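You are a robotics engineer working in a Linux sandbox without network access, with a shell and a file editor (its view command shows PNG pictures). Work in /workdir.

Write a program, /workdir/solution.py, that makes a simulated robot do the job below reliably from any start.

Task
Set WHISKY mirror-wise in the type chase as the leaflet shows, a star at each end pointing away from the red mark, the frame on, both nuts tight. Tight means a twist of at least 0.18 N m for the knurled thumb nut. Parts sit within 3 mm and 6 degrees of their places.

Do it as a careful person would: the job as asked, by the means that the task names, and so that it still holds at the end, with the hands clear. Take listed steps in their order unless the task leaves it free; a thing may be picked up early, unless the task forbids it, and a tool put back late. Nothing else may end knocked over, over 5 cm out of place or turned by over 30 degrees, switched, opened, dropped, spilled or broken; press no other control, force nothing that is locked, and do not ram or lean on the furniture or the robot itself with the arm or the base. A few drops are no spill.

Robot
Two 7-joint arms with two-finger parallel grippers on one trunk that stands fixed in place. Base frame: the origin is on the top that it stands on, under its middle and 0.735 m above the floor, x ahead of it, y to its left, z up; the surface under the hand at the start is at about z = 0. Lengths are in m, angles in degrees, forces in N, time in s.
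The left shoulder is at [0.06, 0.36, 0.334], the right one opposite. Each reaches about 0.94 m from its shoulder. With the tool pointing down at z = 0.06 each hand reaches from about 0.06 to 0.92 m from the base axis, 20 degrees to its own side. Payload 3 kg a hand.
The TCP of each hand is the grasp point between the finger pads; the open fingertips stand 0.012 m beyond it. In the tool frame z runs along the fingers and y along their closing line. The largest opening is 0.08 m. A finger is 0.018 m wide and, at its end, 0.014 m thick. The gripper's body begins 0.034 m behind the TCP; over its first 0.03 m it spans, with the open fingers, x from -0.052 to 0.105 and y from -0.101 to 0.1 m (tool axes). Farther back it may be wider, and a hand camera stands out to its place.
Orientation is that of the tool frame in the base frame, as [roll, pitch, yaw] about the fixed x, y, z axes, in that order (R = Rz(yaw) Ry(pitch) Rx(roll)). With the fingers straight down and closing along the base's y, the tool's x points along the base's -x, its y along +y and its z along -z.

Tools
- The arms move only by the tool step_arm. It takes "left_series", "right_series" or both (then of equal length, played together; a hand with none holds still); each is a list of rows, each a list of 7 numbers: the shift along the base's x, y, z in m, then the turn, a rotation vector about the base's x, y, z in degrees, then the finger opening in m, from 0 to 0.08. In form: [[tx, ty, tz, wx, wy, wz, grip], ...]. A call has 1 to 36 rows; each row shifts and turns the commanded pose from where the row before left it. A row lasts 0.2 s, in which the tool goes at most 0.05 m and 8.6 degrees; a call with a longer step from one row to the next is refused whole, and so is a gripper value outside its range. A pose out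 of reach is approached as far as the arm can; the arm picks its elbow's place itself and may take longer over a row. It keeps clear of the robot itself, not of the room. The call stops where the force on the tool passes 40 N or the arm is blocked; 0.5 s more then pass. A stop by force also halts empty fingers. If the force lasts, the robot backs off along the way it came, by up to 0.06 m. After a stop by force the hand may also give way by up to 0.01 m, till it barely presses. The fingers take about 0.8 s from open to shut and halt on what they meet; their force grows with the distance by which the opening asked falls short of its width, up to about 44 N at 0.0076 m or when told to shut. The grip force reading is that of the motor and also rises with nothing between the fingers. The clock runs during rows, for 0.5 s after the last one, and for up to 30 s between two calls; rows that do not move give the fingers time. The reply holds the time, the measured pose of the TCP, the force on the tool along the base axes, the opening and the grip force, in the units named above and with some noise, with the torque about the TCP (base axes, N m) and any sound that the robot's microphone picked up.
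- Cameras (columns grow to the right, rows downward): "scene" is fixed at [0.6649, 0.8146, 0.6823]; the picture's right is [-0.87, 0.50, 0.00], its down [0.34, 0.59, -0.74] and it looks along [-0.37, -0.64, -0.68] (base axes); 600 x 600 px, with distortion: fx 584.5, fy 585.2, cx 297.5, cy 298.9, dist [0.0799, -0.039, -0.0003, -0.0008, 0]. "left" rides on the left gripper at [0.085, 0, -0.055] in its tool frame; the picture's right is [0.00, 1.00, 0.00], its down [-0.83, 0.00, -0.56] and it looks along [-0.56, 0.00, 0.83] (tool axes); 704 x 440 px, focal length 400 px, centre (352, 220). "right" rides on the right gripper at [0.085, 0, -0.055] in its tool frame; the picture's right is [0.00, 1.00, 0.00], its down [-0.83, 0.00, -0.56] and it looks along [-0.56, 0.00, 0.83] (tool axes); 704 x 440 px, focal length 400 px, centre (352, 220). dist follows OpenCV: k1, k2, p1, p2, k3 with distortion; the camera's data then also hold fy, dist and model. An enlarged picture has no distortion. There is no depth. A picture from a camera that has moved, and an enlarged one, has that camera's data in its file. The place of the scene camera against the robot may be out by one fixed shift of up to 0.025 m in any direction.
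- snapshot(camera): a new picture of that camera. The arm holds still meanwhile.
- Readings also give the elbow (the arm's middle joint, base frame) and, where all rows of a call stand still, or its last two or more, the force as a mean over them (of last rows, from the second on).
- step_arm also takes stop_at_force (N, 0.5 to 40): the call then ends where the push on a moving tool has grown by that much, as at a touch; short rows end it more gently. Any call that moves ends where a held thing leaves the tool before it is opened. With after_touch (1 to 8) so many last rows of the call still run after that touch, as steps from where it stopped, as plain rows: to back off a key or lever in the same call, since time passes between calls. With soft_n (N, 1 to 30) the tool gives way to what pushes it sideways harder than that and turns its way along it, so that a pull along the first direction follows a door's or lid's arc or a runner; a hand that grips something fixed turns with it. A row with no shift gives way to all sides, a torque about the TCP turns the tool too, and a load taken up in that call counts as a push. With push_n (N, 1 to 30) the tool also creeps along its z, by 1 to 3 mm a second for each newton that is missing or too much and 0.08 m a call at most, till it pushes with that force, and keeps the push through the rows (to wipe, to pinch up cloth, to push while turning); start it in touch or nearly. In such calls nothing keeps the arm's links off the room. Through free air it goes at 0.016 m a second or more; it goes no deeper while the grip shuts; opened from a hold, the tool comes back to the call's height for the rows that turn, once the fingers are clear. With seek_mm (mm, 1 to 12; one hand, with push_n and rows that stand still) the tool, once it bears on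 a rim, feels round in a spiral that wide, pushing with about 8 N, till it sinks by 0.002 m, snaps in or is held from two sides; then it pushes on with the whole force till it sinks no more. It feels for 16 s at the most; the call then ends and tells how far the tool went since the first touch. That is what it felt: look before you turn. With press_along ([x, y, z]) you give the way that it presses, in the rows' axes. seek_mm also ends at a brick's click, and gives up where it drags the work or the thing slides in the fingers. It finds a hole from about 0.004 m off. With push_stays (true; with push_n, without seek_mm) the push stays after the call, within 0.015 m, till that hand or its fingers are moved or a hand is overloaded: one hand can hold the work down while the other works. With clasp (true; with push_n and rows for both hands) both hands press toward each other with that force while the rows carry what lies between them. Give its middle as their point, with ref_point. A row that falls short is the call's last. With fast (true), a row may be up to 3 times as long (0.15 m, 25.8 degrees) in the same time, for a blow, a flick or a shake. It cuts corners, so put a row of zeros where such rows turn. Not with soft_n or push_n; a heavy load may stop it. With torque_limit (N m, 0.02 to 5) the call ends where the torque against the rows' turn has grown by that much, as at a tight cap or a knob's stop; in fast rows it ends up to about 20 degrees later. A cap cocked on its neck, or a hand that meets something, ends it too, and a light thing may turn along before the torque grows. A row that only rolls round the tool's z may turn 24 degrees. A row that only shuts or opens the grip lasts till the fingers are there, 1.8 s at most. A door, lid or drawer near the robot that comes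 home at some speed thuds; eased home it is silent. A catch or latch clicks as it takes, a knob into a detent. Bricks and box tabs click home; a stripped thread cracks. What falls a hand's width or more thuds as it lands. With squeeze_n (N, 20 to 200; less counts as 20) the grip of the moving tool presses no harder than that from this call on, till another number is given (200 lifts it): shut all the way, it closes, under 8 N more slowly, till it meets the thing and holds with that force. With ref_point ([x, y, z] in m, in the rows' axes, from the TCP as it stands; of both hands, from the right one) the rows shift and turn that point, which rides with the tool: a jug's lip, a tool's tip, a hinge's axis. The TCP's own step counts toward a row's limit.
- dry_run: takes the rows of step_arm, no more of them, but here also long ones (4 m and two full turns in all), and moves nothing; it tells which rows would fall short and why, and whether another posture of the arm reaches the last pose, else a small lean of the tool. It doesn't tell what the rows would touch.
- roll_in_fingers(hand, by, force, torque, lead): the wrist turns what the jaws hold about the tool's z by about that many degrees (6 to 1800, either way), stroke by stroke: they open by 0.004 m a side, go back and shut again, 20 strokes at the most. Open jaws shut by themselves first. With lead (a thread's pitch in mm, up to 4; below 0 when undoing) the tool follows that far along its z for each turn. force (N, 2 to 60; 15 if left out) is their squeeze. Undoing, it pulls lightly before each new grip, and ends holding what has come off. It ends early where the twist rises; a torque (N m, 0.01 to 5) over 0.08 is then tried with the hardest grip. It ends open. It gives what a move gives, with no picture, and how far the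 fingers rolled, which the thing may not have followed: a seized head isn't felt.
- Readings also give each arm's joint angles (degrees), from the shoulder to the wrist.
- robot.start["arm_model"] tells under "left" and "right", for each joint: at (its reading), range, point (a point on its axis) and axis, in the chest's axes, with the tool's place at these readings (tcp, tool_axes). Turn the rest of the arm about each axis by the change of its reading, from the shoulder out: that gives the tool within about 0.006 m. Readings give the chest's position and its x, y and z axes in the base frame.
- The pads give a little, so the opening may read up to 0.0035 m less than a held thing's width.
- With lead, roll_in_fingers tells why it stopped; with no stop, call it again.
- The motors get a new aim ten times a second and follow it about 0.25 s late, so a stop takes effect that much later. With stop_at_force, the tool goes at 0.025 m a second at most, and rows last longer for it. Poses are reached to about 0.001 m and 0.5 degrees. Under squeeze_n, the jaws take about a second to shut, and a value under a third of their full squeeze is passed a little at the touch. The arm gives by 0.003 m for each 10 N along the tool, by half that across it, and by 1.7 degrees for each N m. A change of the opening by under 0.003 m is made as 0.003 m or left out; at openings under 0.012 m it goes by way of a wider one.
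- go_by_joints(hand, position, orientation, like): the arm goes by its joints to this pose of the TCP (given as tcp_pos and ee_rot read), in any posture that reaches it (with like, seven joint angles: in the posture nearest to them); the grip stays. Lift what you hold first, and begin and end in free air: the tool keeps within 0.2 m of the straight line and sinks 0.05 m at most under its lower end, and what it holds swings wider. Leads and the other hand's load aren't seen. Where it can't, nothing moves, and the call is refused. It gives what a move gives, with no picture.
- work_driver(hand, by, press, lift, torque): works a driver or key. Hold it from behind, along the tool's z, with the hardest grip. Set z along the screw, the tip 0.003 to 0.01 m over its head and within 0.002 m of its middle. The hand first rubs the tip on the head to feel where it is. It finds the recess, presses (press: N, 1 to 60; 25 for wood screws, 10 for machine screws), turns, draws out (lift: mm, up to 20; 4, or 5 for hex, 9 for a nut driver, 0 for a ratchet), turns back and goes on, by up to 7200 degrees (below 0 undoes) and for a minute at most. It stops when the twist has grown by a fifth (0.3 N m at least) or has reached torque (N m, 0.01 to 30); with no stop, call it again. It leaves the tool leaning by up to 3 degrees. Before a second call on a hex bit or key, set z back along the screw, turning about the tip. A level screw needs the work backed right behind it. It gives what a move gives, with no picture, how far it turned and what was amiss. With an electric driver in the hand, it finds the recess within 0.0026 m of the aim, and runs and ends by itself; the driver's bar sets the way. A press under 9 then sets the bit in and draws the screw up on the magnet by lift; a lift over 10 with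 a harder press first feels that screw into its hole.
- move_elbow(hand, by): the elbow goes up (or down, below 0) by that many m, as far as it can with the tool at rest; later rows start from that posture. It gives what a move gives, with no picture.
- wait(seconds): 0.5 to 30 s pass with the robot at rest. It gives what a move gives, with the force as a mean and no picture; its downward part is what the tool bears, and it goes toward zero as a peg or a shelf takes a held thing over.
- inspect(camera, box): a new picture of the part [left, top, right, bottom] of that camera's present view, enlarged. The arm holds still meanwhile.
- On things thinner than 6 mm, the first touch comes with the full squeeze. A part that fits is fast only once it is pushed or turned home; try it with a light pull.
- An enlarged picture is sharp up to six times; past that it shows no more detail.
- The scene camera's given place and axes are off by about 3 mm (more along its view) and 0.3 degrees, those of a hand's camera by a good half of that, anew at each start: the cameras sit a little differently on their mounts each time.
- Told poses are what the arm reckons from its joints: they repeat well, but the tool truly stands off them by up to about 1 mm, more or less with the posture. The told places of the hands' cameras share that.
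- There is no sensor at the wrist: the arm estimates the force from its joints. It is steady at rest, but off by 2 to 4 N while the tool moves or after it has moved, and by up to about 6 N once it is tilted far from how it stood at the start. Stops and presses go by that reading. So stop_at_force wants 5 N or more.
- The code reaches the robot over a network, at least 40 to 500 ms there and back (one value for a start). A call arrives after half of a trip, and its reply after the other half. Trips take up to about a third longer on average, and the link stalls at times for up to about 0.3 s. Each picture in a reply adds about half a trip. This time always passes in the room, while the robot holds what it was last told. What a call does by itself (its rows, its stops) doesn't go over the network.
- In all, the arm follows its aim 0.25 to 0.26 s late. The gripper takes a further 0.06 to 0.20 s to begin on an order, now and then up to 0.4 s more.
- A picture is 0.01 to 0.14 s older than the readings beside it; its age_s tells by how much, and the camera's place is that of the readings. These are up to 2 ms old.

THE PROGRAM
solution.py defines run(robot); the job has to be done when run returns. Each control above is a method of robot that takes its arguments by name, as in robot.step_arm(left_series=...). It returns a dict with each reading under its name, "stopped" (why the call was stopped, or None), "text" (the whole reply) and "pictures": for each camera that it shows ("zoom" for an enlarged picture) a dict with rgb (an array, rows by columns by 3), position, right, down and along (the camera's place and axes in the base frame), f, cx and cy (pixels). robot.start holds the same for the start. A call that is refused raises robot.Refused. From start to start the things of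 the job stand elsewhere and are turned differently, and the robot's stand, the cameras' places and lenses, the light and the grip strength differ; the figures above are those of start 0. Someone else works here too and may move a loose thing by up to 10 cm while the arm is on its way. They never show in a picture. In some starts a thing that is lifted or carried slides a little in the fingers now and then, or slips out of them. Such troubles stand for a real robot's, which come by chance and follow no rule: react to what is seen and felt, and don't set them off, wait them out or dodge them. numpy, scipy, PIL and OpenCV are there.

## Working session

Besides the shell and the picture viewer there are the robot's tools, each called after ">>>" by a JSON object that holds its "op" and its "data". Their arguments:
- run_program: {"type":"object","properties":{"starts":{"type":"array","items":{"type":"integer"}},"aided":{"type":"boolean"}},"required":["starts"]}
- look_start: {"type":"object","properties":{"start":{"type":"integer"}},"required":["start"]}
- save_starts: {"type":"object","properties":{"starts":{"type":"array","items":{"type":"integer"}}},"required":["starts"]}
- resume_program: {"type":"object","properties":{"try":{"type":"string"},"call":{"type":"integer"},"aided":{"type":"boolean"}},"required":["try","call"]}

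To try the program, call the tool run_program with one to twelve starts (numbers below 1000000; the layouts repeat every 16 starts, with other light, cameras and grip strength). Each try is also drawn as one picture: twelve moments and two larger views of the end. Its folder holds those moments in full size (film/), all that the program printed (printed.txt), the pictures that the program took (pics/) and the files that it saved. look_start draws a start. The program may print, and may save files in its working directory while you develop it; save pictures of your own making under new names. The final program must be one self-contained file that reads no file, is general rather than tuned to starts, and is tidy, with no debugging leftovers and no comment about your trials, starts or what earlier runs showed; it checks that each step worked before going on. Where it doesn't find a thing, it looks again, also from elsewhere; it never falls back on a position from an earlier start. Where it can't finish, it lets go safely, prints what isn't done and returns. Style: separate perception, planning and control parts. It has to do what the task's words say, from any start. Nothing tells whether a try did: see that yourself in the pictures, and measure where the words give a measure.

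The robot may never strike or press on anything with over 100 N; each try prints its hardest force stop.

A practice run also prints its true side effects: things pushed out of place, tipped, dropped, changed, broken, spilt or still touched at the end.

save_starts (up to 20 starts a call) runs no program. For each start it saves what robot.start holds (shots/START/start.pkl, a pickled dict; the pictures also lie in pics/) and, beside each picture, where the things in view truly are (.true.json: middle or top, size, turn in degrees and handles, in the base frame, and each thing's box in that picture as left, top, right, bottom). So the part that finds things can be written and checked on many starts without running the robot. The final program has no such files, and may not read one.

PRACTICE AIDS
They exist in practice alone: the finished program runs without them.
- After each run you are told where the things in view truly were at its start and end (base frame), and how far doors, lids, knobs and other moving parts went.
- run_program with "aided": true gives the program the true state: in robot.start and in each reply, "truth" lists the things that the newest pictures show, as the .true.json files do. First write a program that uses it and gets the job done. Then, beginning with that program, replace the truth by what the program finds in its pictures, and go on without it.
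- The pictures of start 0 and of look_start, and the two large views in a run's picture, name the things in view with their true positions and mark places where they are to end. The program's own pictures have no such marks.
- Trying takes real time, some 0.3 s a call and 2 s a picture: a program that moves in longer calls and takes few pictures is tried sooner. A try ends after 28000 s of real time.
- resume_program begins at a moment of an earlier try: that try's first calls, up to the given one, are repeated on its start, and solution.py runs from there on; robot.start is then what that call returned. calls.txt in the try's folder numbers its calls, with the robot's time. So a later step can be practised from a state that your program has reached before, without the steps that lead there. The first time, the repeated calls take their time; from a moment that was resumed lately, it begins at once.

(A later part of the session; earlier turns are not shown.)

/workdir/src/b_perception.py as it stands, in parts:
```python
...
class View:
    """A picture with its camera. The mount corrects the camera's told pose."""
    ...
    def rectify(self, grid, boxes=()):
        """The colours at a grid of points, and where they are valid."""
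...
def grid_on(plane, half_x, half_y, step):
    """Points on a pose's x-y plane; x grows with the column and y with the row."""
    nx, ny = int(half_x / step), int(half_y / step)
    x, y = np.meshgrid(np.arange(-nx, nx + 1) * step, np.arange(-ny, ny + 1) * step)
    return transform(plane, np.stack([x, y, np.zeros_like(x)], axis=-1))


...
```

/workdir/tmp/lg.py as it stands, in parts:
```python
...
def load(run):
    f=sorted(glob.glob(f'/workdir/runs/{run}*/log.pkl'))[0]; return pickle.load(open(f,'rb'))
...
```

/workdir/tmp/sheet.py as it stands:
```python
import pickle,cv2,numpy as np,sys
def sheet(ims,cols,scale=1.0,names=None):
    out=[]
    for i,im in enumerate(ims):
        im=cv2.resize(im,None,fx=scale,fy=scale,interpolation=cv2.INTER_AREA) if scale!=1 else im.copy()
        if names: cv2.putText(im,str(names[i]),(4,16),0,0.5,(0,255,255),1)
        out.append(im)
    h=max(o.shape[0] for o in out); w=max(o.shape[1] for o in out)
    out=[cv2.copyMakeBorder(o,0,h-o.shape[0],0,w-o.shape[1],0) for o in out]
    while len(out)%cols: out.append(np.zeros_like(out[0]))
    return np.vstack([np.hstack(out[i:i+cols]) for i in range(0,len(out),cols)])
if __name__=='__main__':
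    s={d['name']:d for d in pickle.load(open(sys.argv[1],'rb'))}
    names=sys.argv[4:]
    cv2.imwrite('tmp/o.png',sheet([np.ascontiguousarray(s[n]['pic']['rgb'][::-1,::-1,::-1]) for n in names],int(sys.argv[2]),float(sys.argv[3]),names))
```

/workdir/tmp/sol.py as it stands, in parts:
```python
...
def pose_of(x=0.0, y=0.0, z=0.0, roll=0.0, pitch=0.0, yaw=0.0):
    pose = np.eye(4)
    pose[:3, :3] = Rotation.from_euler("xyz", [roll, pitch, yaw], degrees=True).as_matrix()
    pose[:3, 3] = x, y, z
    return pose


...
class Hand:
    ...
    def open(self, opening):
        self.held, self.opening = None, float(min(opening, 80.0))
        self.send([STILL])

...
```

>>> {"op": "run_program", "data": {"starts": [85,86,87,88,89,90,91,92,93,94,95,96]}}

```text
start 85: the program ran to its end; ended at 1357 s after 761 calls; force stops 0; side effects: none; picture: runs/050_start85/film.png
truly, at the start (base frame, m): steel type chase middle [0.394, 0.231, 0.022], turned -129.0 degrees; brass star type middle [0.21, 0.196, 0.019], turned -165.0 degrees; brass letter y type middle [0.231, 0.1, 0.019], turned 129.0 degrees; brass letter k type middle [0.278, 0.506, 0.019], turned 114.0 degrees; brass letter s type middle [0.312, 0.3, 0.019], turned -69.0 degrees; brass letter i type middle [0.475, 0.397, 0.019], turned -139.0 degrees; brass letter h type middle [0.108, 0.216, 0.019], turned 81.0 degrees; brass letter w type middle [0.355, 0.329, 0.019], turned 87.0 degrees; brass star type middle [0.272, 0.406, 0.019], turned 30.0 degrees; orange clamp frame middle [0.559, 0.231, 0.018], turned -130.0 degrees; knurled thumb nut middle [0.375, 0.081, 0.007], turned 133.0 degrees; knurled thumb nut middle [0.356, 0.027, 0.007], turned -39.0 degrees; strap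 stamp leaflet middle [0.631, 0.032, 0.133], turned -130.0 degrees; frame rest middle [0.559, 0.231, 0.007], turned -130.0 degrees; small carton of rivets middle [0.472, -0.249, 0.025], turned -131.0 degrees
truly, at the end (base frame, m): steel type chase middle [0.393, 0.231, 0.022], turned -129.0 degrees; brass star type middle [0.338, 0.179, 0.029], turned -129.0 degrees; brass letter y type middle [0.418, 0.279, 0.029], turned -129.0 degrees; brass letter k type middle [0.405, 0.262, 0.029], turned -129.0 degrees; brass letter s type middle [0.392, 0.247, 0.029], turned 51.0 degrees; brass letter i type middle [0.383, 0.235, 0.029], turned 51.0 degrees; brass letter h type middle [0.371, 0.22, 0.029], turned -129.0 degrees; brass letter w type middle [0.354, 0.199, 0.029], turned -129.0 degrees; brass star type middle [0.432, 0.296, 0.029], turned -129.0 degrees; orange clamp frame middle [0.385, 0.237, 0.026], turned 51.0 degrees; knurled thumb nut middle [0.314, 0.15, 0.037], turned -46.0 degrees; knurled thumb nut middle [0.456, 0.326, 0.037], turned -78.0 degrees
Setback: the W slipped out of the fingers.
Setback: the S slipped out of the fingers.
Setback: the frame slipped out of the fingers.
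Done: the line is set, the frame is on and both nuts are tight.

start 86: the program ran to its end; ended at 1115 s after 474 calls; force stops 0; side effects: none; picture: runs/050_start86/film.png
truly, at the start (base frame, m): steel type chase middle [0.457, 0.282, 0.022], turned -138.0 degrees; brass star type middle [0.305, 0.339, 0.019], turned 31.0 degrees; brass letter y type middle [0.3, 0.264, 0.019], turned 141.0 degrees; brass letter k type middle [0.625, 0.471, 0.019], turned 145.0 degrees; brass letter s type middle [0.359, 0.316, 0.019], turned -166.0 degrees; brass letter i type middle [0.367, 0.428, 0.019], turned -67.0 degrees; brass letter h type middle [0.295, 0.183, 0.019], turned 139.0 degrees; brass letter w type middle [0.289, 0.405, 0.019], turned 75.0 degrees; brass star type middle [0.429, 0.517, 0.019], turned 117.0 degrees; orange clamp frame middle [0.592, 0.281, 0.018], turned -135.0 degrees; knurled thumb nut middle [0.451, 0.148, 0.007], turned 136.0 degrees; knurled thumb nut middle [0.332, 0.081, 0.007], turned 119.0 degrees; strap stamp leaflet middle [0.637, 0.097, 0.133], turned -133.0 degrees; frame rest middle [0.592, 0.281, 0.007], turned -135.0 degrees
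truly, at the end (base frame, m): steel type chase middle [0.457, 0.282, 0.022], turned -138.0 degrees; brass star type middle [0.394, 0.24, 0.029], turned -138.0 degrees; brass letter y type middle [0.488, 0.325, 0.029], turned -138.0 degrees; brass letter k type middle [0.473, 0.311, 0.029], turned -138.0 degrees; brass letter s type middle [0.459, 0.298, 0.029], turned 42.0 degrees; brass letter i type middle [0.447, 0.288, 0.029], turned 42.0 degrees; brass letter h type middle [0.433, 0.275, 0.029], turned -138.0 degrees; brass letter w type middle [0.413, 0.257, 0.029], turned -138.0 degrees; brass star type middle [0.504, 0.34, 0.029], turned -138.0 degrees; orange clamp frame middle [0.45, 0.289, 0.026], turned 42.0 degrees; knurled thumb nut middle [0.365, 0.215, 0.037], turned -71.0 degrees; knurled thumb nut middle [0.533, 0.366, 0.037], turned -139.0 degrees
Done: the line is set, the frame is on and both nuts are tight.

start 87: the program ran to its end; ended at 1332 s after 671 calls; force stops 0; side effects: none; picture: runs/050_start87/film.png
truly, at the start (base frame, m): steel type chase middle [0.484, 0.301, 0.022], turned -133.0 degrees; brass star type middle [0.307, 0.194, 0.019], turned -88.0 degrees; brass letter y type middle [0.199, 0.315, 0.019], turned 43.0 degrees; brass letter k type middle [0.468, 0.549, 0.019], turned 112.0 degrees; brass letter s type middle [0.342, 0.351, 0.019], turned 10.0 degrees; brass letter i type middle [0.41, 0.4, 0.019], turned 67.0 degrees; brass letter h type middle [0.228, 0.211, 0.019], turned -133.0 degrees; brass letter w type middle [0.371, 0.437, 0.019], turned -61.0 degrees; brass star type middle [0.434, 0.444, 0.019], turned 98.0 degrees; orange clamp frame middle [0.573, 0.246, 0.018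], turned -139.0 degrees; knurled thumb nut middle [0.44, 0.046, 0.007], turned 154.0 degrees; knurled thumb nut middle [0.372, 0.118, 0.007], turned -29.0 degrees; strap stamp leaflet middle [0.671, 0.076, 0.133], turned -132.0 degrees; frame rest middle [0.573, 0.246, 0.007], turned -139.0 degrees; small carton of rivets middle [0.543, -0.178, 0.025], turned -131.0 degrees
truly, at the end (base frame, m): steel type chase middle [0.484, 0.301, 0.022], turned -133.0 degrees; brass star type middle [0.425, 0.254, 0.029], turned -134.0 degrees; brass letter y type middle [0.512, 0.347, 0.029], turned -133.0 degrees; brass letter k type middle [0.498, 0.332, 0.029], turned -133.0 degrees; brass letter s type middle [0.485, 0.318, 0.029], turned 47.0 degrees; brass letter i type middle [0.474, 0.307, 0.029], turned -133.0 degrees; brass letter h type middle [0.461, 0.292, 0.029], turned 47.0 degrees; brass letter w type middle [0.443, 0.273, 0.029], turned -134.0 degrees; brass star type middle [0.527, 0.362, 0.029], turned -133.0 degrees; orange clamp frame middle [0.476, 0.308, 0.026], turned 46.0 degrees; knurled thumb nut middle [0.554, 0.391, 0.037], turned -159.0 degrees; knurled thumb nut middle [0.399, 0.227, 0.037], turned 164.0 degrees
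Setback: the W is not where it was.
Setback: the I has slid in the fingers.
Setback: the I slipped out of the fingers.
Setback: the Y slipped out of the fingers.
Done: the line is set, the frame is on and both nuts are tight.

start 88: the program ran to its end; ended at 1230 s after 604 calls; force stops 0; side effects: none; picture: runs/050_start88/film.png
truly, at the start (base frame, m): steel type chase middle [0.331, 0.161, 0.022], turned -136.0 degrees; brass star type middle [0.216, 0.228, 0.019], turned -102.0 degrees; brass letter y type middle [0.12, 0.136, 0.019], turned 54.0 degrees; brass letter k type middle [0.364, 0.319, 0.019], turned -28.0 degrees; brass letter s type middle [0.255, 0.194, 0.019], turned 136.0 degrees; brass letter i type middle [0.405, 0.366, 0.019], turned -121.0 degrees; brass letter h type middle [0.148, -0.072, 0.019], turned -121.0 degrees; brass letter w type middle [0.3, 0.261, 0.019], turned -54.0 degrees; brass star type middle [0.21, 0.402, 0.019], turned 40.0 degrees; orange clamp frame middle [0.471, 0.103, 0.018], turned -132.0 degrees; knurled thumb nut middle [0.293, -0.03, 0.007], turned -1.0 degrees; knurled thumb nut middle [0.206, -0.101, 0.007], turned -68.0 degrees; strap stamp leaflet middle [0.601, -0.005, 0.133], turned -135.0 degrees; frame rest middle [0.471, 0.103, 0.007], turned -132.0 degrees; small carton of rivets middle [0.401, -0.32, 0.025], turned -131.0 degrees
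truly, at the end (base frame, m): steel type chase middle [0.328, 0.162, 0.022], turned -136.0 degrees; brass star type middle [0.267, 0.117, 0.029], turned -136.0 degrees; brass letter y type middle [0.358, 0.206, 0.029], turned -136.0 degrees; brass letter k type middle [0.343, 0.192, 0.029], turned -136.0 degrees; brass letter s type middle [0.33, 0.178, 0.029], turned -136.0 degrees; brass letter i type middle [0.318, 0.168, 0.029], turned 44.0 degrees; brass letter h type middle [0.305, 0.154, 0.029], turned -136.0 degrees; brass letter w type middle [0.286, 0.136, 0.029], turned -136.0 degrees; brass star type middle [0.375, 0.222, 0.029], turned -136.0 degrees; orange clamp frame middle [0.321, 0.169, 0.026], turned -136.0 degrees; knurled thumb nut middle [0.24, 0.091, 0.037], turned 161.0 degrees; knurled thumb nut middle [0.402, 0.249, 0.037], turned -66.0 degrees
Setback: the W is not where it was.
Setback: the star slipped out of the fingers.
Done: the line is set, the frame is on and both nuts are tight.

start 89: the program ran to its end; ended at 1408 s after 670 calls; force stops 0; side effects: none; picture: runs/050_start89/film.png
truly, at the start (base frame, m): steel type chase middle [0.36, 0.188, 0.022], turned -135.0 degrees; brass star type middle [0.124, 0.19, 0.019], turned 150.0 degrees; brass letter y type middle [0.16, 0.226, 0.019], turned 9.0 degrees; brass letter k type middle [0.4, 0.407, 0.019], turned 68.0 degrees; brass letter s type middle [0.253, 0.318, 0.019], turned 73.0 degrees; brass letter i type middle [0.311, 0.395, 0.019], turned -12.0 degrees; brass letter h type middle [0.222, 0.051, 0.019], turned -43.0 degrees; brass letter w type middle [0.282, 0.274, 0.019], turned -25.0 degrees; brass star type middle [0.303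, 0.474, 0.019], turned 79.0 degrees; orange clamp frame middle [0.481, 0.171, 0.018], turned -132.0 degrees; knurled thumb nut middle [0.356, 0.064, 0.007], turned -146.0 degrees; knurled thumb nut middle [0.322, -0.053, 0.007], turned 108.0 degrees; strap stamp leaflet middle [0.601, 0.034, 0.133], turned -140.0 degrees; frame rest middle [0.481, 0.171, 0.007], turned -132.0 degrees
truly, at the end (base frame, m): steel type chase middle [0.359, 0.189, 0.022], turned -135.0 degrees; brass star type middle [0.298, 0.143, 0.029], turned -135.0 degrees; brass letter y type middle [0.388, 0.233, 0.029], turned -135.0 degrees; brass letter k type middle [0.374, 0.219, 0.029], turned -135.0 degrees; brass letter s type middle [0.36, 0.205, 0.029], turned 45.0 degrees; brass letter i type middle [0.349, 0.194, 0.029], turned -135.0 degrees; brass letter h type middle [0.336, 0.18, 0.029], turned 45.0 degrees; brass letter w type middle [0.317, 0.161, 0.029], turned -135.0 degrees; brass star type middle [0.404, 0.25, 0.029], turned -135.0 degrees; orange clamp frame middle [0.352, 0.195, 0.026], turned 45.0 degrees; knurled thumb nut middle [0.272, 0.116, 0.037], turned 32.0 degrees; knurled thumb nut middle [0.431, 0.277, 0.037], turned -163.0 degrees
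Setback: the S slipped out of the fingers.
Setback: the S slipped out of the fingers.
Setback: the Y slipped out of the fingers.
Setback: the star slipped out of the fingers.
Done: the line is set, the frame is on and both nuts are tight.

start 90: the program ran to its end; ended at 1018 s after 478 calls; force stops 0; side effects: none; picture: runs/050_start90/film.png
truly, at the start (base frame, m): steel type chase middle [0.414, 0.23, 0.022], turned -133.0 degrees; brass star type middle [0.279, 0.381, 0.019], turned -140.0 degrees; brass letter y type middle [0.273, 0.22, 0.019], turned 42.0 degrees; brass letter k type middle [0.516, 0.378, 0.019], turned -84.0 degrees; brass letter s type middle [0.251, 0.273, 0.019], turned 135.0 degrees; brass letter i type middle [0.353, 0.348, 0.019], turned -125.0 degrees; brass letter h type middle [0.248, 0.071, 0.019], turned -85.0 degrees; brass letter w type middle [0.332, 0.279, 0.019], turned -154.0 degrees; brass star type middle [0.352, 0.405, 0.019], turned 32.0 degrees; orange clamp frame middle [0.502, 0.18, 0.018], turned -135.0 degrees; knurled thumb nut middle [0.357, 0.058, 0.007], turned 154.0 degrees; knurled thumb nut middle [0.311, -0.018, 0.007], turned 163.0 degrees; strap stamp leaflet middle [0.617, 0.038, 0.133], turned -128.0 degrees; frame rest middle [0.502, 0.18, 0.007], turned -135.0 degrees
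truly, at the end (base frame, m): steel type chase middle [0.414, 0.231, 0.022], turned -133.0 degrees; brass star type middle [0.354, 0.183, 0.029], turned -133.0 degrees; brass letter y type middle [0.442, 0.277, 0.029], turned -133.0 degrees; brass letter k type middle [0.428, 0.261, 0.029], turned -133.0 degrees; brass letter s type middle [0.414, 0.247, 0.029], turned -133.0 degrees; brass letter i type middle [0.404, 0.236, 0.029], turned 47.0 degrees; brass letter h type middle [0.391, 0.222, 0.029], turned -133.0 degrees; brass letter w type middle [0.372, 0.202, 0.029], turned -133.0 degrees; brass star type middle [0.457, 0.293, 0.029], turned -133.0 degrees; orange clamp frame middle [0.406, 0.238, 0.026], turned 47.0 degrees; knurled thumb nut middle [0.328, 0.156, 0.037], turned -11.0 degrees; knurled thumb nut middle [0.483, 0.321, 0.037], turned 120.0 degrees
Done: the line is set, the frame is on and both nuts are tight.

start 91: the program ran to its end; ended at 1236 s after 500 calls; force stops 0; side effects: none; picture: runs/050_start91/film.png
truly, at the start (base frame, m): steel type chase middle [0.386, 0.199, 0.022], turned -135.0 degrees; brass star type middle [0.212, 0.212, 0.019], turned 27.0 degrees; brass letter y type middle [0.237, 0.339, 0.019], turned -138.0 degrees; brass letter k type middle [0.395, 0.479, 0.019], turned 102.0 degrees; brass letter s type middle [0.298, 0.284, 0.019], turned 126.0 degrees; brass letter i type middle [0.373, 0.358, 0.019], turned 106.0 degrees; brass letter h type middle [0.21, 0.29, 0.019], turned -29.0 degrees; brass letter w type middle [0.271, 0.378, 0.019], turned -38.0 degrees; brass star type middle [0.338, 0.422, 0.019], turned -171.0 degrees; orange clamp frame middle [0.525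, 0.185, 0.018], turned -123.0 degrees; knurled thumb nut middle [0.326, -0.035, 0.007], turned -147.0 degrees; knurled thumb nut middle [0.238, 0.1, 0.007], turned -72.0 degrees; strap stamp leaflet middle [0.608, 0.034, 0.133], turned -135.0 degrees; frame rest middle [0.525, 0.185, 0.007], turned -123.0 degrees
truly, at the end (base frame, m): steel type chase middle [0.383, 0.201, 0.022], turned -134.0 degrees; brass star type middle [0.323, 0.154, 0.029], turned -134.0 degrees; brass letter y type middle [0.411, 0.246, 0.029], turned -134.0 degrees; brass letter k type middle [0.397, 0.231, 0.029], turned -134.0 degrees; brass letter s type middle [0.383, 0.217, 0.029], turned -134.0 degrees; brass letter i type middle [0.373, 0.206, 0.029], turned -134.0 degrees; brass letter h type middle [0.36, 0.192, 0.029], turned 46.0 degrees; brass letter w type middle [0.341, 0.173, 0.029], turned -134.0 degrees; brass star type middle [0.427, 0.262, 0.029], turned -134.0 degrees; orange clamp frame middle [0.375, 0.207, 0.026], turned -134.0 degrees; knurled thumb nut middle [0.453, 0.29, 0.037], turned 71.0 degrees; knurled thumb nut middle [0.296, 0.127, 0.037], turned -29.0 degrees
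Done: the line is set, the frame is on and both nuts are tight.

start 92: the program ran to its end; ended at 1174 s after 473 calls; force stops 0; side effects: none; picture: runs/050_start92/film.png
truly, at the start (base frame, m): steel type chase middle [0.381, 0.245, 0.022], turned -135.0 degrees; brass star type middle [0.272, 0.289, 0.019], turned 27.0 degrees; brass letter y type middle [0.258, 0.237, 0.019], turned -40.0 degrees; brass letter k type middle [0.539, 0.387, 0.019], turned 114.0 degrees; brass letter s type middle [0.235, 0.324, 0.019], turned -32.0 degrees; brass letter i type middle [0.36, 0.372, 0.019], turned -102.0 degrees; brass letter h type middle [0.256, 0.119, 0.019], turned 30.0 degrees; brass letter w type middle [0.343, 0.319, 0.019], turned -159.0 degrees; brass star type middle [0.35, 0.479, 0.019], turned -105.0 degrees; orange clamp frame middle [0.56, 0.26, 0.018], turned -121.0 degrees; knurled thumb nut middle [0.344, 0.027, 0.007], turned 150.0 degrees; knurled thumb nut middle [0.174, 0.116, 0.007], turned 176.0 degrees; strap stamp leaflet middle [0.639, 0.075, 0.133], turned -132.0 degrees; frame rest middle [0.56, 0.26, 0.007], turned -121.0 degrees
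truly, at the end (base frame, m): steel type chase middle [0.378, 0.246, 0.022], turned -134.0 degrees; brass star type middle [0.318, 0.199, 0.029], turned -134.0 degrees; brass letter y type middle [0.407, 0.291, 0.029], turned -134.0 degrees; brass letter k type middle [0.392, 0.276, 0.029], turned -134.0 degrees; brass letter s type middle [0.379, 0.262, 0.029], turned 46.0 degrees; brass letter i type middle [0.368, 0.251, 0.029], turned 46.0 degrees; brass letter h type middle [0.354, 0.237, 0.029], turned -134.0 degrees; brass letter w type middle [0.336, 0.218, 0.029], turned -134.0 degrees; brass star type middle [0.422, 0.307, 0.029], turned -134.0 degrees; orange clamp frame middle [0.37, 0.253, 0.026], turned 45.0 degrees; knurled thumb nut middle [0.449, 0.334, 0.037], turned 106.0 degrees; knurled thumb nut middle [0.291, 0.173, 0.037], turned -7.0 degrees
Done: the line is set, the frame is on and both nuts are tight.

start 93: the program ran to its end; ended at 1270 s after 511 calls; force stops 0; side effects: none; picture: runs/050_start93/film.png
truly, at the start (base frame, m): steel type chase middle [0.359, 0.189, 0.022], turned -135.0 degrees; brass star type middle [0.204, 0.189, 0.019], turned -110.0 degrees; brass letter y type middle [0.186, 0.095, 0.019], turned 88.0 degrees; brass letter k type middle [0.423, 0.413, 0.019], turned -112.0 degrees; brass letter s type middle [0.318, 0.27, 0.019], turned 31.0 degrees; brass letter i type middle [0.235, 0.266, 0.019], turned 47.0 degrees; brass letter h type middle [0.078, 0.161, 0.019], turned -179.0 degrees; brass letter w type middle [0.347, 0.388, 0.019], turned 0.0 degrees; brass star type middle [0.404, 0.35, 0.019], turned -116.0 degrees; orange clamp frame middle [0.492, 0.17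, 0.018], turned -133.0 degrees; knurled thumb nut middle [0.339, 0.023, 0.007], turned 137.0 degrees; knurled thumb nut middle [0.229, -0.015, 0.007], turned 102.0 degrees; strap stamp leaflet middle [0.621, 0.004, 0.133], turned -136.0 degrees; frame rest middle [0.492, 0.17, 0.007], turned -133.0 degrees
truly, at the end (base frame, m): steel type chase middle [0.359, 0.189, 0.022], turned -135.0 degrees; brass star type middle [0.298, 0.144, 0.029], turned -135.0 degrees; brass letter y type middle [0.388, 0.234, 0.029], turned -135.0 degrees; brass letter k type middle [0.374, 0.219, 0.029], turned -135.0 degrees; brass letter s type middle [0.36, 0.205, 0.029], turned -135.0 degrees; brass letter i type middle [0.349, 0.194, 0.029], turned 45.0 degrees; brass letter h type middle [0.335, 0.181, 0.029], turned -135.0 degrees; brass letter w type middle [0.316, 0.162, 0.029], turned -135.0 degrees; brass star type middle [0.404, 0.25, 0.029], turned -135.0 degrees; orange clamp frame middle [0.351, 0.196, 0.026], turned 45.0 degrees; knurled thumb nut middle [0.271, 0.117, 0.037], turned -103.0 degrees; knurled thumb nut middle [0.431, 0.277, 0.037], turned 68.0 degrees
Setback: the Y is not where it was.
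Done: the line is set, the frame is on and both nuts are tight.

start 94: the program ran to its end; ended at 1032 s after 483 calls; force stops 0; side effects: none; picture: runs/050_start94/film.png
truly, at the start (base frame, m): steel type chase middle [0.358, 0.187, 0.022], turned -132.0 degrees; brass star type middle [0.189, 0.172, 0.019], turned -109.0 degrees; brass letter y type middle [0.248, 0.2, 0.019], turned -136.0 degrees; brass letter k type middle [0.466, 0.374, 0.019], turned 15.0 degrees; brass letter s type middle [0.186, 0.092, 0.019], turned -28.0 degrees; brass letter i type middle [0.299, 0.278, 0.019], turned 7.0 degrees; brass letter h type middle [0.096, 0.135, 0.019], turned 62.0 degrees; brass letter w type middle [0.236, 0.295, 0.019], turned 109.0 degrees; brass star type middle [0.403, 0.409, 0.019], turned 41.0 degrees; orange clamp frame middle [0.533, 0.19, 0.018], turned -127.0 degrees; knurled thumb nut middle [0.302, -0.051, 0.007], turned -139.0 degrees; knurled thumb nut middle [0.369, -0.034, 0.007], turned 166.0 degrees; strap stamp leaflet middle [0.611, 0.0, 0.133], turned -135.0 degrees; frame rest middle [0.533, 0.19, 0.007], turned -127.0 degrees
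truly, at the end (base frame, m): steel type chase middle [0.357, 0.188, 0.022], turned -132.0 degrees; brass star type middle [0.299, 0.139, 0.029], turned -132.0 degrees; brass letter y type middle [0.384, 0.234, 0.029], turned -132.0 degrees; brass letter k type middle [0.37, 0.218, 0.029], turned -132.0 degrees; brass letter s type middle [0.357, 0.204, 0.029], turned 48.0 degrees; brass letter i type middle [0.347, 0.193, 0.029], turned -132.0 degrees; brass letter h type middle [0.334, 0.178, 0.029], turned 48.0 degrees; brass letter w type middle [0.316, 0.158, 0.029], turned -132.0 degrees; brass star type middle [0.399, 0.251, 0.029], turned -132.0 degrees; orange clamp frame middle [0.35, 0.195, 0.026], turned 48.0 degrees; knurled thumb nut middle [0.273, 0.111, 0.037], turned 135.0 degrees; knurled thumb nut middle [0.424, 0.279, 0.037], turned 63.0 degrees
Done: the line is set, the frame is on and both nuts are tight.

start 95: the program ran to its end; ended at 1554 s after 659 calls; force stops 0; side effects: none; picture: runs/050_start95/film.png
truly, at the start (base frame, m): steel type chase middle [0.413, 0.268, 0.022], turned -137.0 degrees; brass star type middle [0.246, 0.394, 0.019], turned -18.0 degrees; brass letter y type middle [0.246, 0.239, 0.019], turned 56.0 degrees; brass letter k type middle [0.428, 0.573, 0.019], turned -162.0 degrees; brass letter s type middle [0.303, 0.301, 0.019], turned -32.0 degrees; brass letter i type middle [0.305, 0.377, 0.019], turned 134.0 degrees; brass letter h type middle [0.234, 0.126, 0.019], turned 7.0 degrees; brass letter w type middle [0.355, 0.355, 0.019], turned 4.0 degrees; brass star type middle [0.344, 0.49, 0.019], turned -21.0 degrees; orange clamp frame middle [0.507, 0.224, 0.018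], turned -138.0 degrees; knurled thumb nut middle [0.407, 0.079, 0.007], turned -120.0 degrees; knurled thumb nut middle [0.305, 0.095, 0.007], turned 177.0 degrees; strap stamp leaflet middle [0.636, 0.063, 0.133], turned -143.0 degrees; frame rest middle [0.507, 0.224, 0.007], turned -138.0 degrees
truly, at the end (base frame, m): steel type chase middle [0.412, 0.268, 0.022], turned -136.0 degrees; brass star type middle [0.35, 0.224, 0.029], turned -137.0 degrees; brass letter y type middle [0.443, 0.312, 0.029], turned -137.0 degrees; brass letter k type middle [0.428, 0.298, 0.029], turned -136.0 degrees; brass letter s type middle [0.414, 0.285, 0.029], turned -136.0 degrees; brass letter i type middle [0.402, 0.274, 0.029], turned -136.0 degrees; brass letter h type middle [0.388, 0.261, 0.029], turned -136.0 degrees; brass letter w type middle [0.369, 0.242, 0.029], turned -136.0 degrees; brass star type middle [0.459, 0.328, 0.029], turned -136.0 degrees; orange clamp frame middle [0.405, 0.275, 0.026], turned 43.0 degrees; knurled thumb nut middle [0.486, 0.354, 0.037], turned -1.0 degrees; knurled thumb nut middle [0.323, 0.198, 0.037], turned 14.0 degrees
Setback: the W slipped out of the fingers.
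Setback: the S slipped out of the fingers.
Setback: the frame slipped out of the fingers.
Done: the line is set, the frame is on and both nuts are tight.

start 96: the program ran to its end; ended at 1120 s after 498 calls; force stops 0; side effects: none; picture: runs/050_start96/film.png
truly, at the start (base frame, m): steel type chase middle [0.4, 0.236, 0.022], turned -135.0 degrees; brass star type middle [0.216, 0.296, 0.019], turned -71.0 degrees; brass letter y type middle [0.117, 0.186, 0.019], turned 133.0 degrees; brass letter k type middle [0.464, 0.443, 0.019], turned 121.0 degrees; brass letter i type middle [0.388, 0.353, 0.019], turned -64.0 degrees; brass letter h type middle [0.256, 0.22, 0.019], turned 142.0 degrees; brass letter w type middle [0.305, 0.305, 0.019], turned -180.0 degrees; brass star type middle [0.423, 0.412, 0.019], turned -149.0 degrees; orange clamp frame middle [0.493, 0.205, 0.018], turned -135.0 degrees; knurled thumb nut middle [0.314, 0.041, 0.007], turned -155.0 degrees; knurled thumb nut middle [0.209, 0.161, 0.007], turned 80.0 degrees; strap stamp leaflet middle [0.595, 0.035, 0.133], turned -142.0 degrees; frame rest middle [0.493, 0.205, 0.007], turned -135.0 degrees
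truly, at the end (base frame, m): steel type chase middle [0.397, 0.237, 0.022], turned -135.0 degrees; brass star type middle [0.336, 0.192, 0.029], turned -135.0 degrees; brass letter y type middle [0.426, 0.282, 0.029], turned -135.0 degrees; brass letter k type middle [0.412, 0.267, 0.029], turned -135.0 degrees; brass letter s type middle [0.398, 0.254, 0.029], turned -135.0 degrees; brass letter i type middle [0.387, 0.243, 0.029], turned 45.0 degrees; brass letter h type middle [0.373, 0.229, 0.029], turned -135.0 degrees; brass letter w type middle [0.354, 0.21, 0.029], turned -135.0 degrees; brass star type middle [0.442, 0.298, 0.029], turned -135.0 degrees; orange clamp frame middle [0.389, 0.245, 0.026], turned -136.0 degrees; knurled thumb nut middle [0.469, 0.324, 0.037], turned 150.0 degrees; knurled thumb nut middle [0.309, 0.166, 0.037], turned 111.0 degrees
Done: the line is set, the frame is on and both nuts are tight.
```

```bash
cd /workdir; head -2 tmp/end046.txt
cat > tmp/end050.txt <<'E'
85 393 231 -129|338 179 -129,354 199 -129,371 220 -129,383 235 51,392 247 51,405 262 -129,418 279 -129,432 296 -129,385 237 51,314 150 0,456 326 0
86 457 282 -138|394 240 -138,413 257 -138,433 275 -138,447 288 42,459 298 42,473 311 -138,488 325 -138,504 340 -138,450 289 42,365 215 0,533 366 0
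87 484 301 -133|425 254 -134,443 273 -134,461 292 47,474 307 -133,485 318 47,498 332 -133,512 347 -133,527 362 -133,476 308 46,399 227 0,554 391 0
88 328 162 -136|267 117 -136,286 136 -136,305 154 -136,318 168 44,330 178 -136,343 192 -136,358 206 -136,375 222 -136,321 169 -136,240 91 0,402 249 0
89 359 189 -135|298 143 -135,317 161 -135,336 180 45,349 194 -135,360 205 45,374 219 -135,388 233 -135,404 250 -135,352 195 45,272 116 0,431 277 0
90 414 231 -133|354 183 -133,372 202 -133,391 222 -133,404 236 47,414 247 -133,428 261 -133,442 277 -133,457 293 -133,406 238 47,328 156 0,483 321 0
91 383 201 -134|323 154 -134,341 173 -134,360 192 46,373 206 -134,383 217 -134,397 231 -134,411 246 -134,427 262 -134,375 207 -134,296 127 0,453 290 0
92 378 246 -134|318 199 -134,336 218 -134,354 237 -134,368 251 46,379 262 46,392 276 -134,407 291 -134,422 307 -134,370 253 45,291 173 0,449 334 0
93 359 189 -135|298 144 -135,316 162 -135,335 181 -135,349 194 45,360 205 -135,374 219 -135,388 234 -135,404 250 -135,351 196 45,271 117 0,431 277 0
94 357 188 -132|299 139 -132,316 158 -132,334 178 48,347 193 -132,357 204 48,370 218 -132,384 234 -132,399 251 -132,350 195 48,273 111 0,424 279 0
95 412 268 -136|350 224 -137,369 242 -136,388 261 -136,402 274 -136,414 285 -136,428 298 -136,443 312 -137,459 328 -136,405 275 43,323 198 0,486 354 0
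96 397 237 -135|336 192 -135,354 210 -135,373 229 -135,387 243 45,398 254 -135,412 267 -135,426 282 -135,442 298 -135,389 245 -136,309 166 0,469 324 0
E
python3 tmp/fin.py 050; ls runs/050_start85 runs/050_start85/film; for s in 85 86 87 88 89 90 91 92 93 94 95 96; do echo $s $(grep -c roll_in_fingers runs/050_start$s/calls.txt); done; grep roll_in_fingers runs/050_start85/calls.txt | head -20
```

```text
85 worst offset 1.4 mm, worst turn 0 deg
86 worst offset 1.6 mm, worst turn 0 deg
87 worst offset 1.4 mm, worst turn 1 deg
88 worst offset 1.3 mm, worst turn 0 deg
89 worst offset 1.9 mm, worst turn 0 deg
90 worst offset 1.5 mm, worst turn 0 deg
91 worst offset 1.7 mm, worst turn 0 deg
92 worst offset 1.3 mm, worst turn 1 deg
93 worst offset 1.2 mm, worst turn 0 deg
94 worst offset 1.7 mm, worst turn 0 deg
95 worst offset 1.1 mm, worst turn 1 deg
96 worst offset 1.2 mm, worst turn 1 deg
12
runs/050_start85:
calls.txt
film
film.png
pics
printed.txt
solution.py

runs/050_start85/film:
00_0s.png
01_41s.png
02_95s.png
03_139s.png
04_216s.png
05_303s.png
06_481s.png
07_662s.png
08_826s.png
09_969s.png
10_1214s.png
11_1357s.png
85 12
86 10
87 8
88 7
89 9
90 7
91 7
92 11
93 7
94 10
95 12
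96 10
633 978.7 s roll_in_fingers
635 989.0 s roll_in_fingers
637 999.7 s roll_in_fingers
639 1017.6 s roll_in_fingers
641 1037.4 s roll_in_fingers
643 1066.7 s roll_in_fingers
741 1273.2 s roll_in_fingers
743 1285.0 s roll_in_fingers
745 1298.2 s roll_in_fingers
747 1314.8 s roll_in_fingers
749 1325.7 s roll_in_fingers
751 1341.7 s roll_in_fingershead: cannot open 'tmp/end046.txt' for reading: No such file or directory
```

View /workdir/runs/050_start85/film.png

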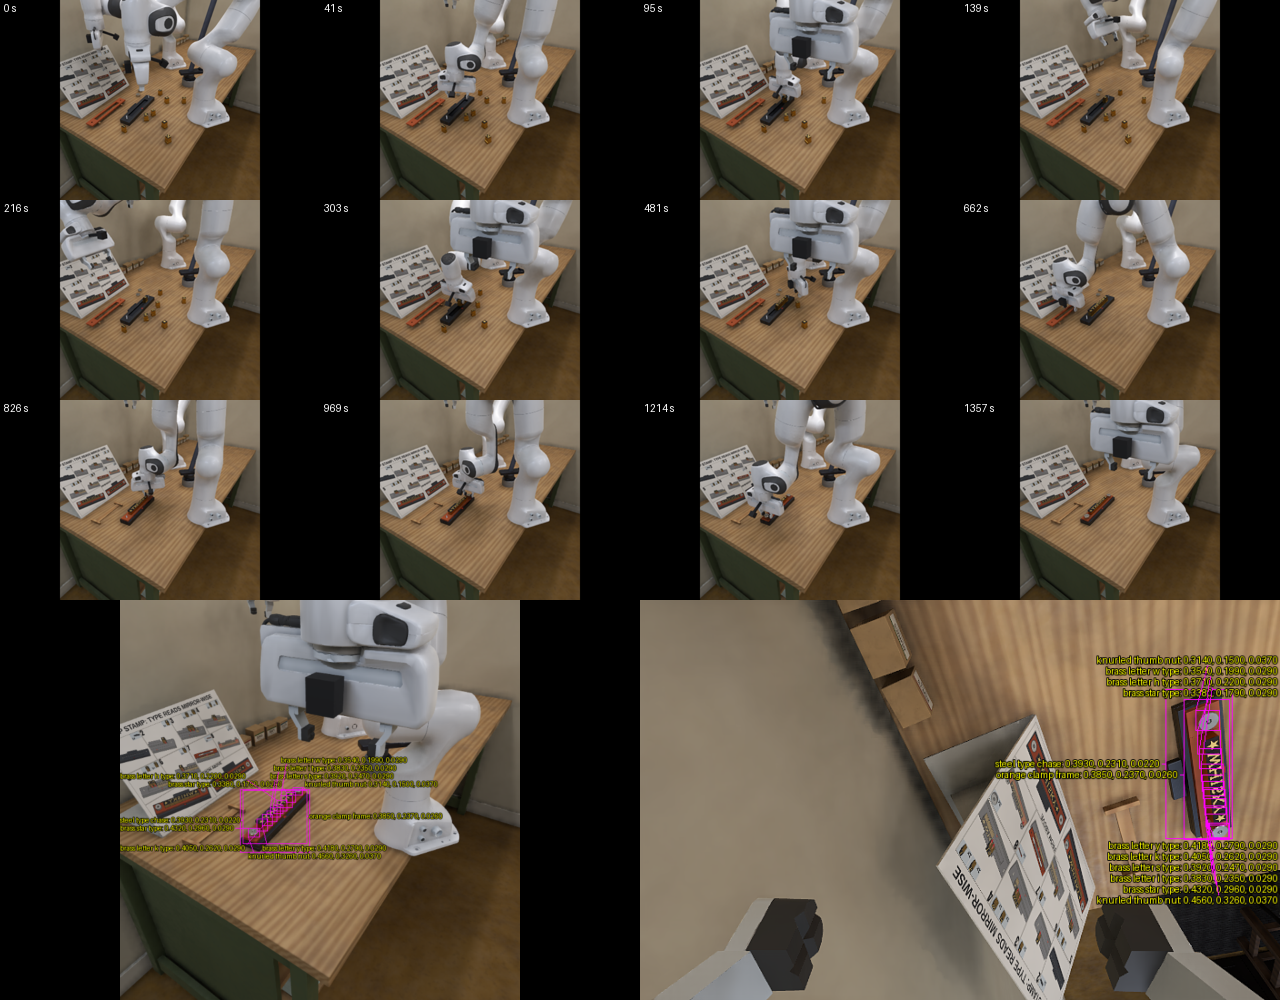

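```bash
cd /workdir; python3 - <<'E'
import sys,glob,json; sys.path.insert(0,'/workdir/tmp')
from lg import *
ims=[];names=[]
for l in open('tmp/end050.txt'):
    s,x,y,yaw=map(int,l.split('|')[0].split()); ch=pose_of(x,y,yaw=yaw)@pose_of(y=-11)
    f=sorted(glob.glob(f'runs/050_start{s}/pics/*.png'),key=lambda f:int(f.split('/')[-1].split('_')[0]))[-1]
    c=json.load(open(f[:-4]+'.json')); c['rgb']=cv2.imread(f)
    v=View(c,np.eye(4)); g=grid_on(ch@pose_of(z=45),150,42,0.5)[::-1]
    ims.append(np.uint8(np.clip(v.rectify(g)[0],0,255))); names.append(str(s))
cv2.imwrite('tmp/o.png',sheet(ims,2,1.0,names))
E
```

```text
(no output)
```

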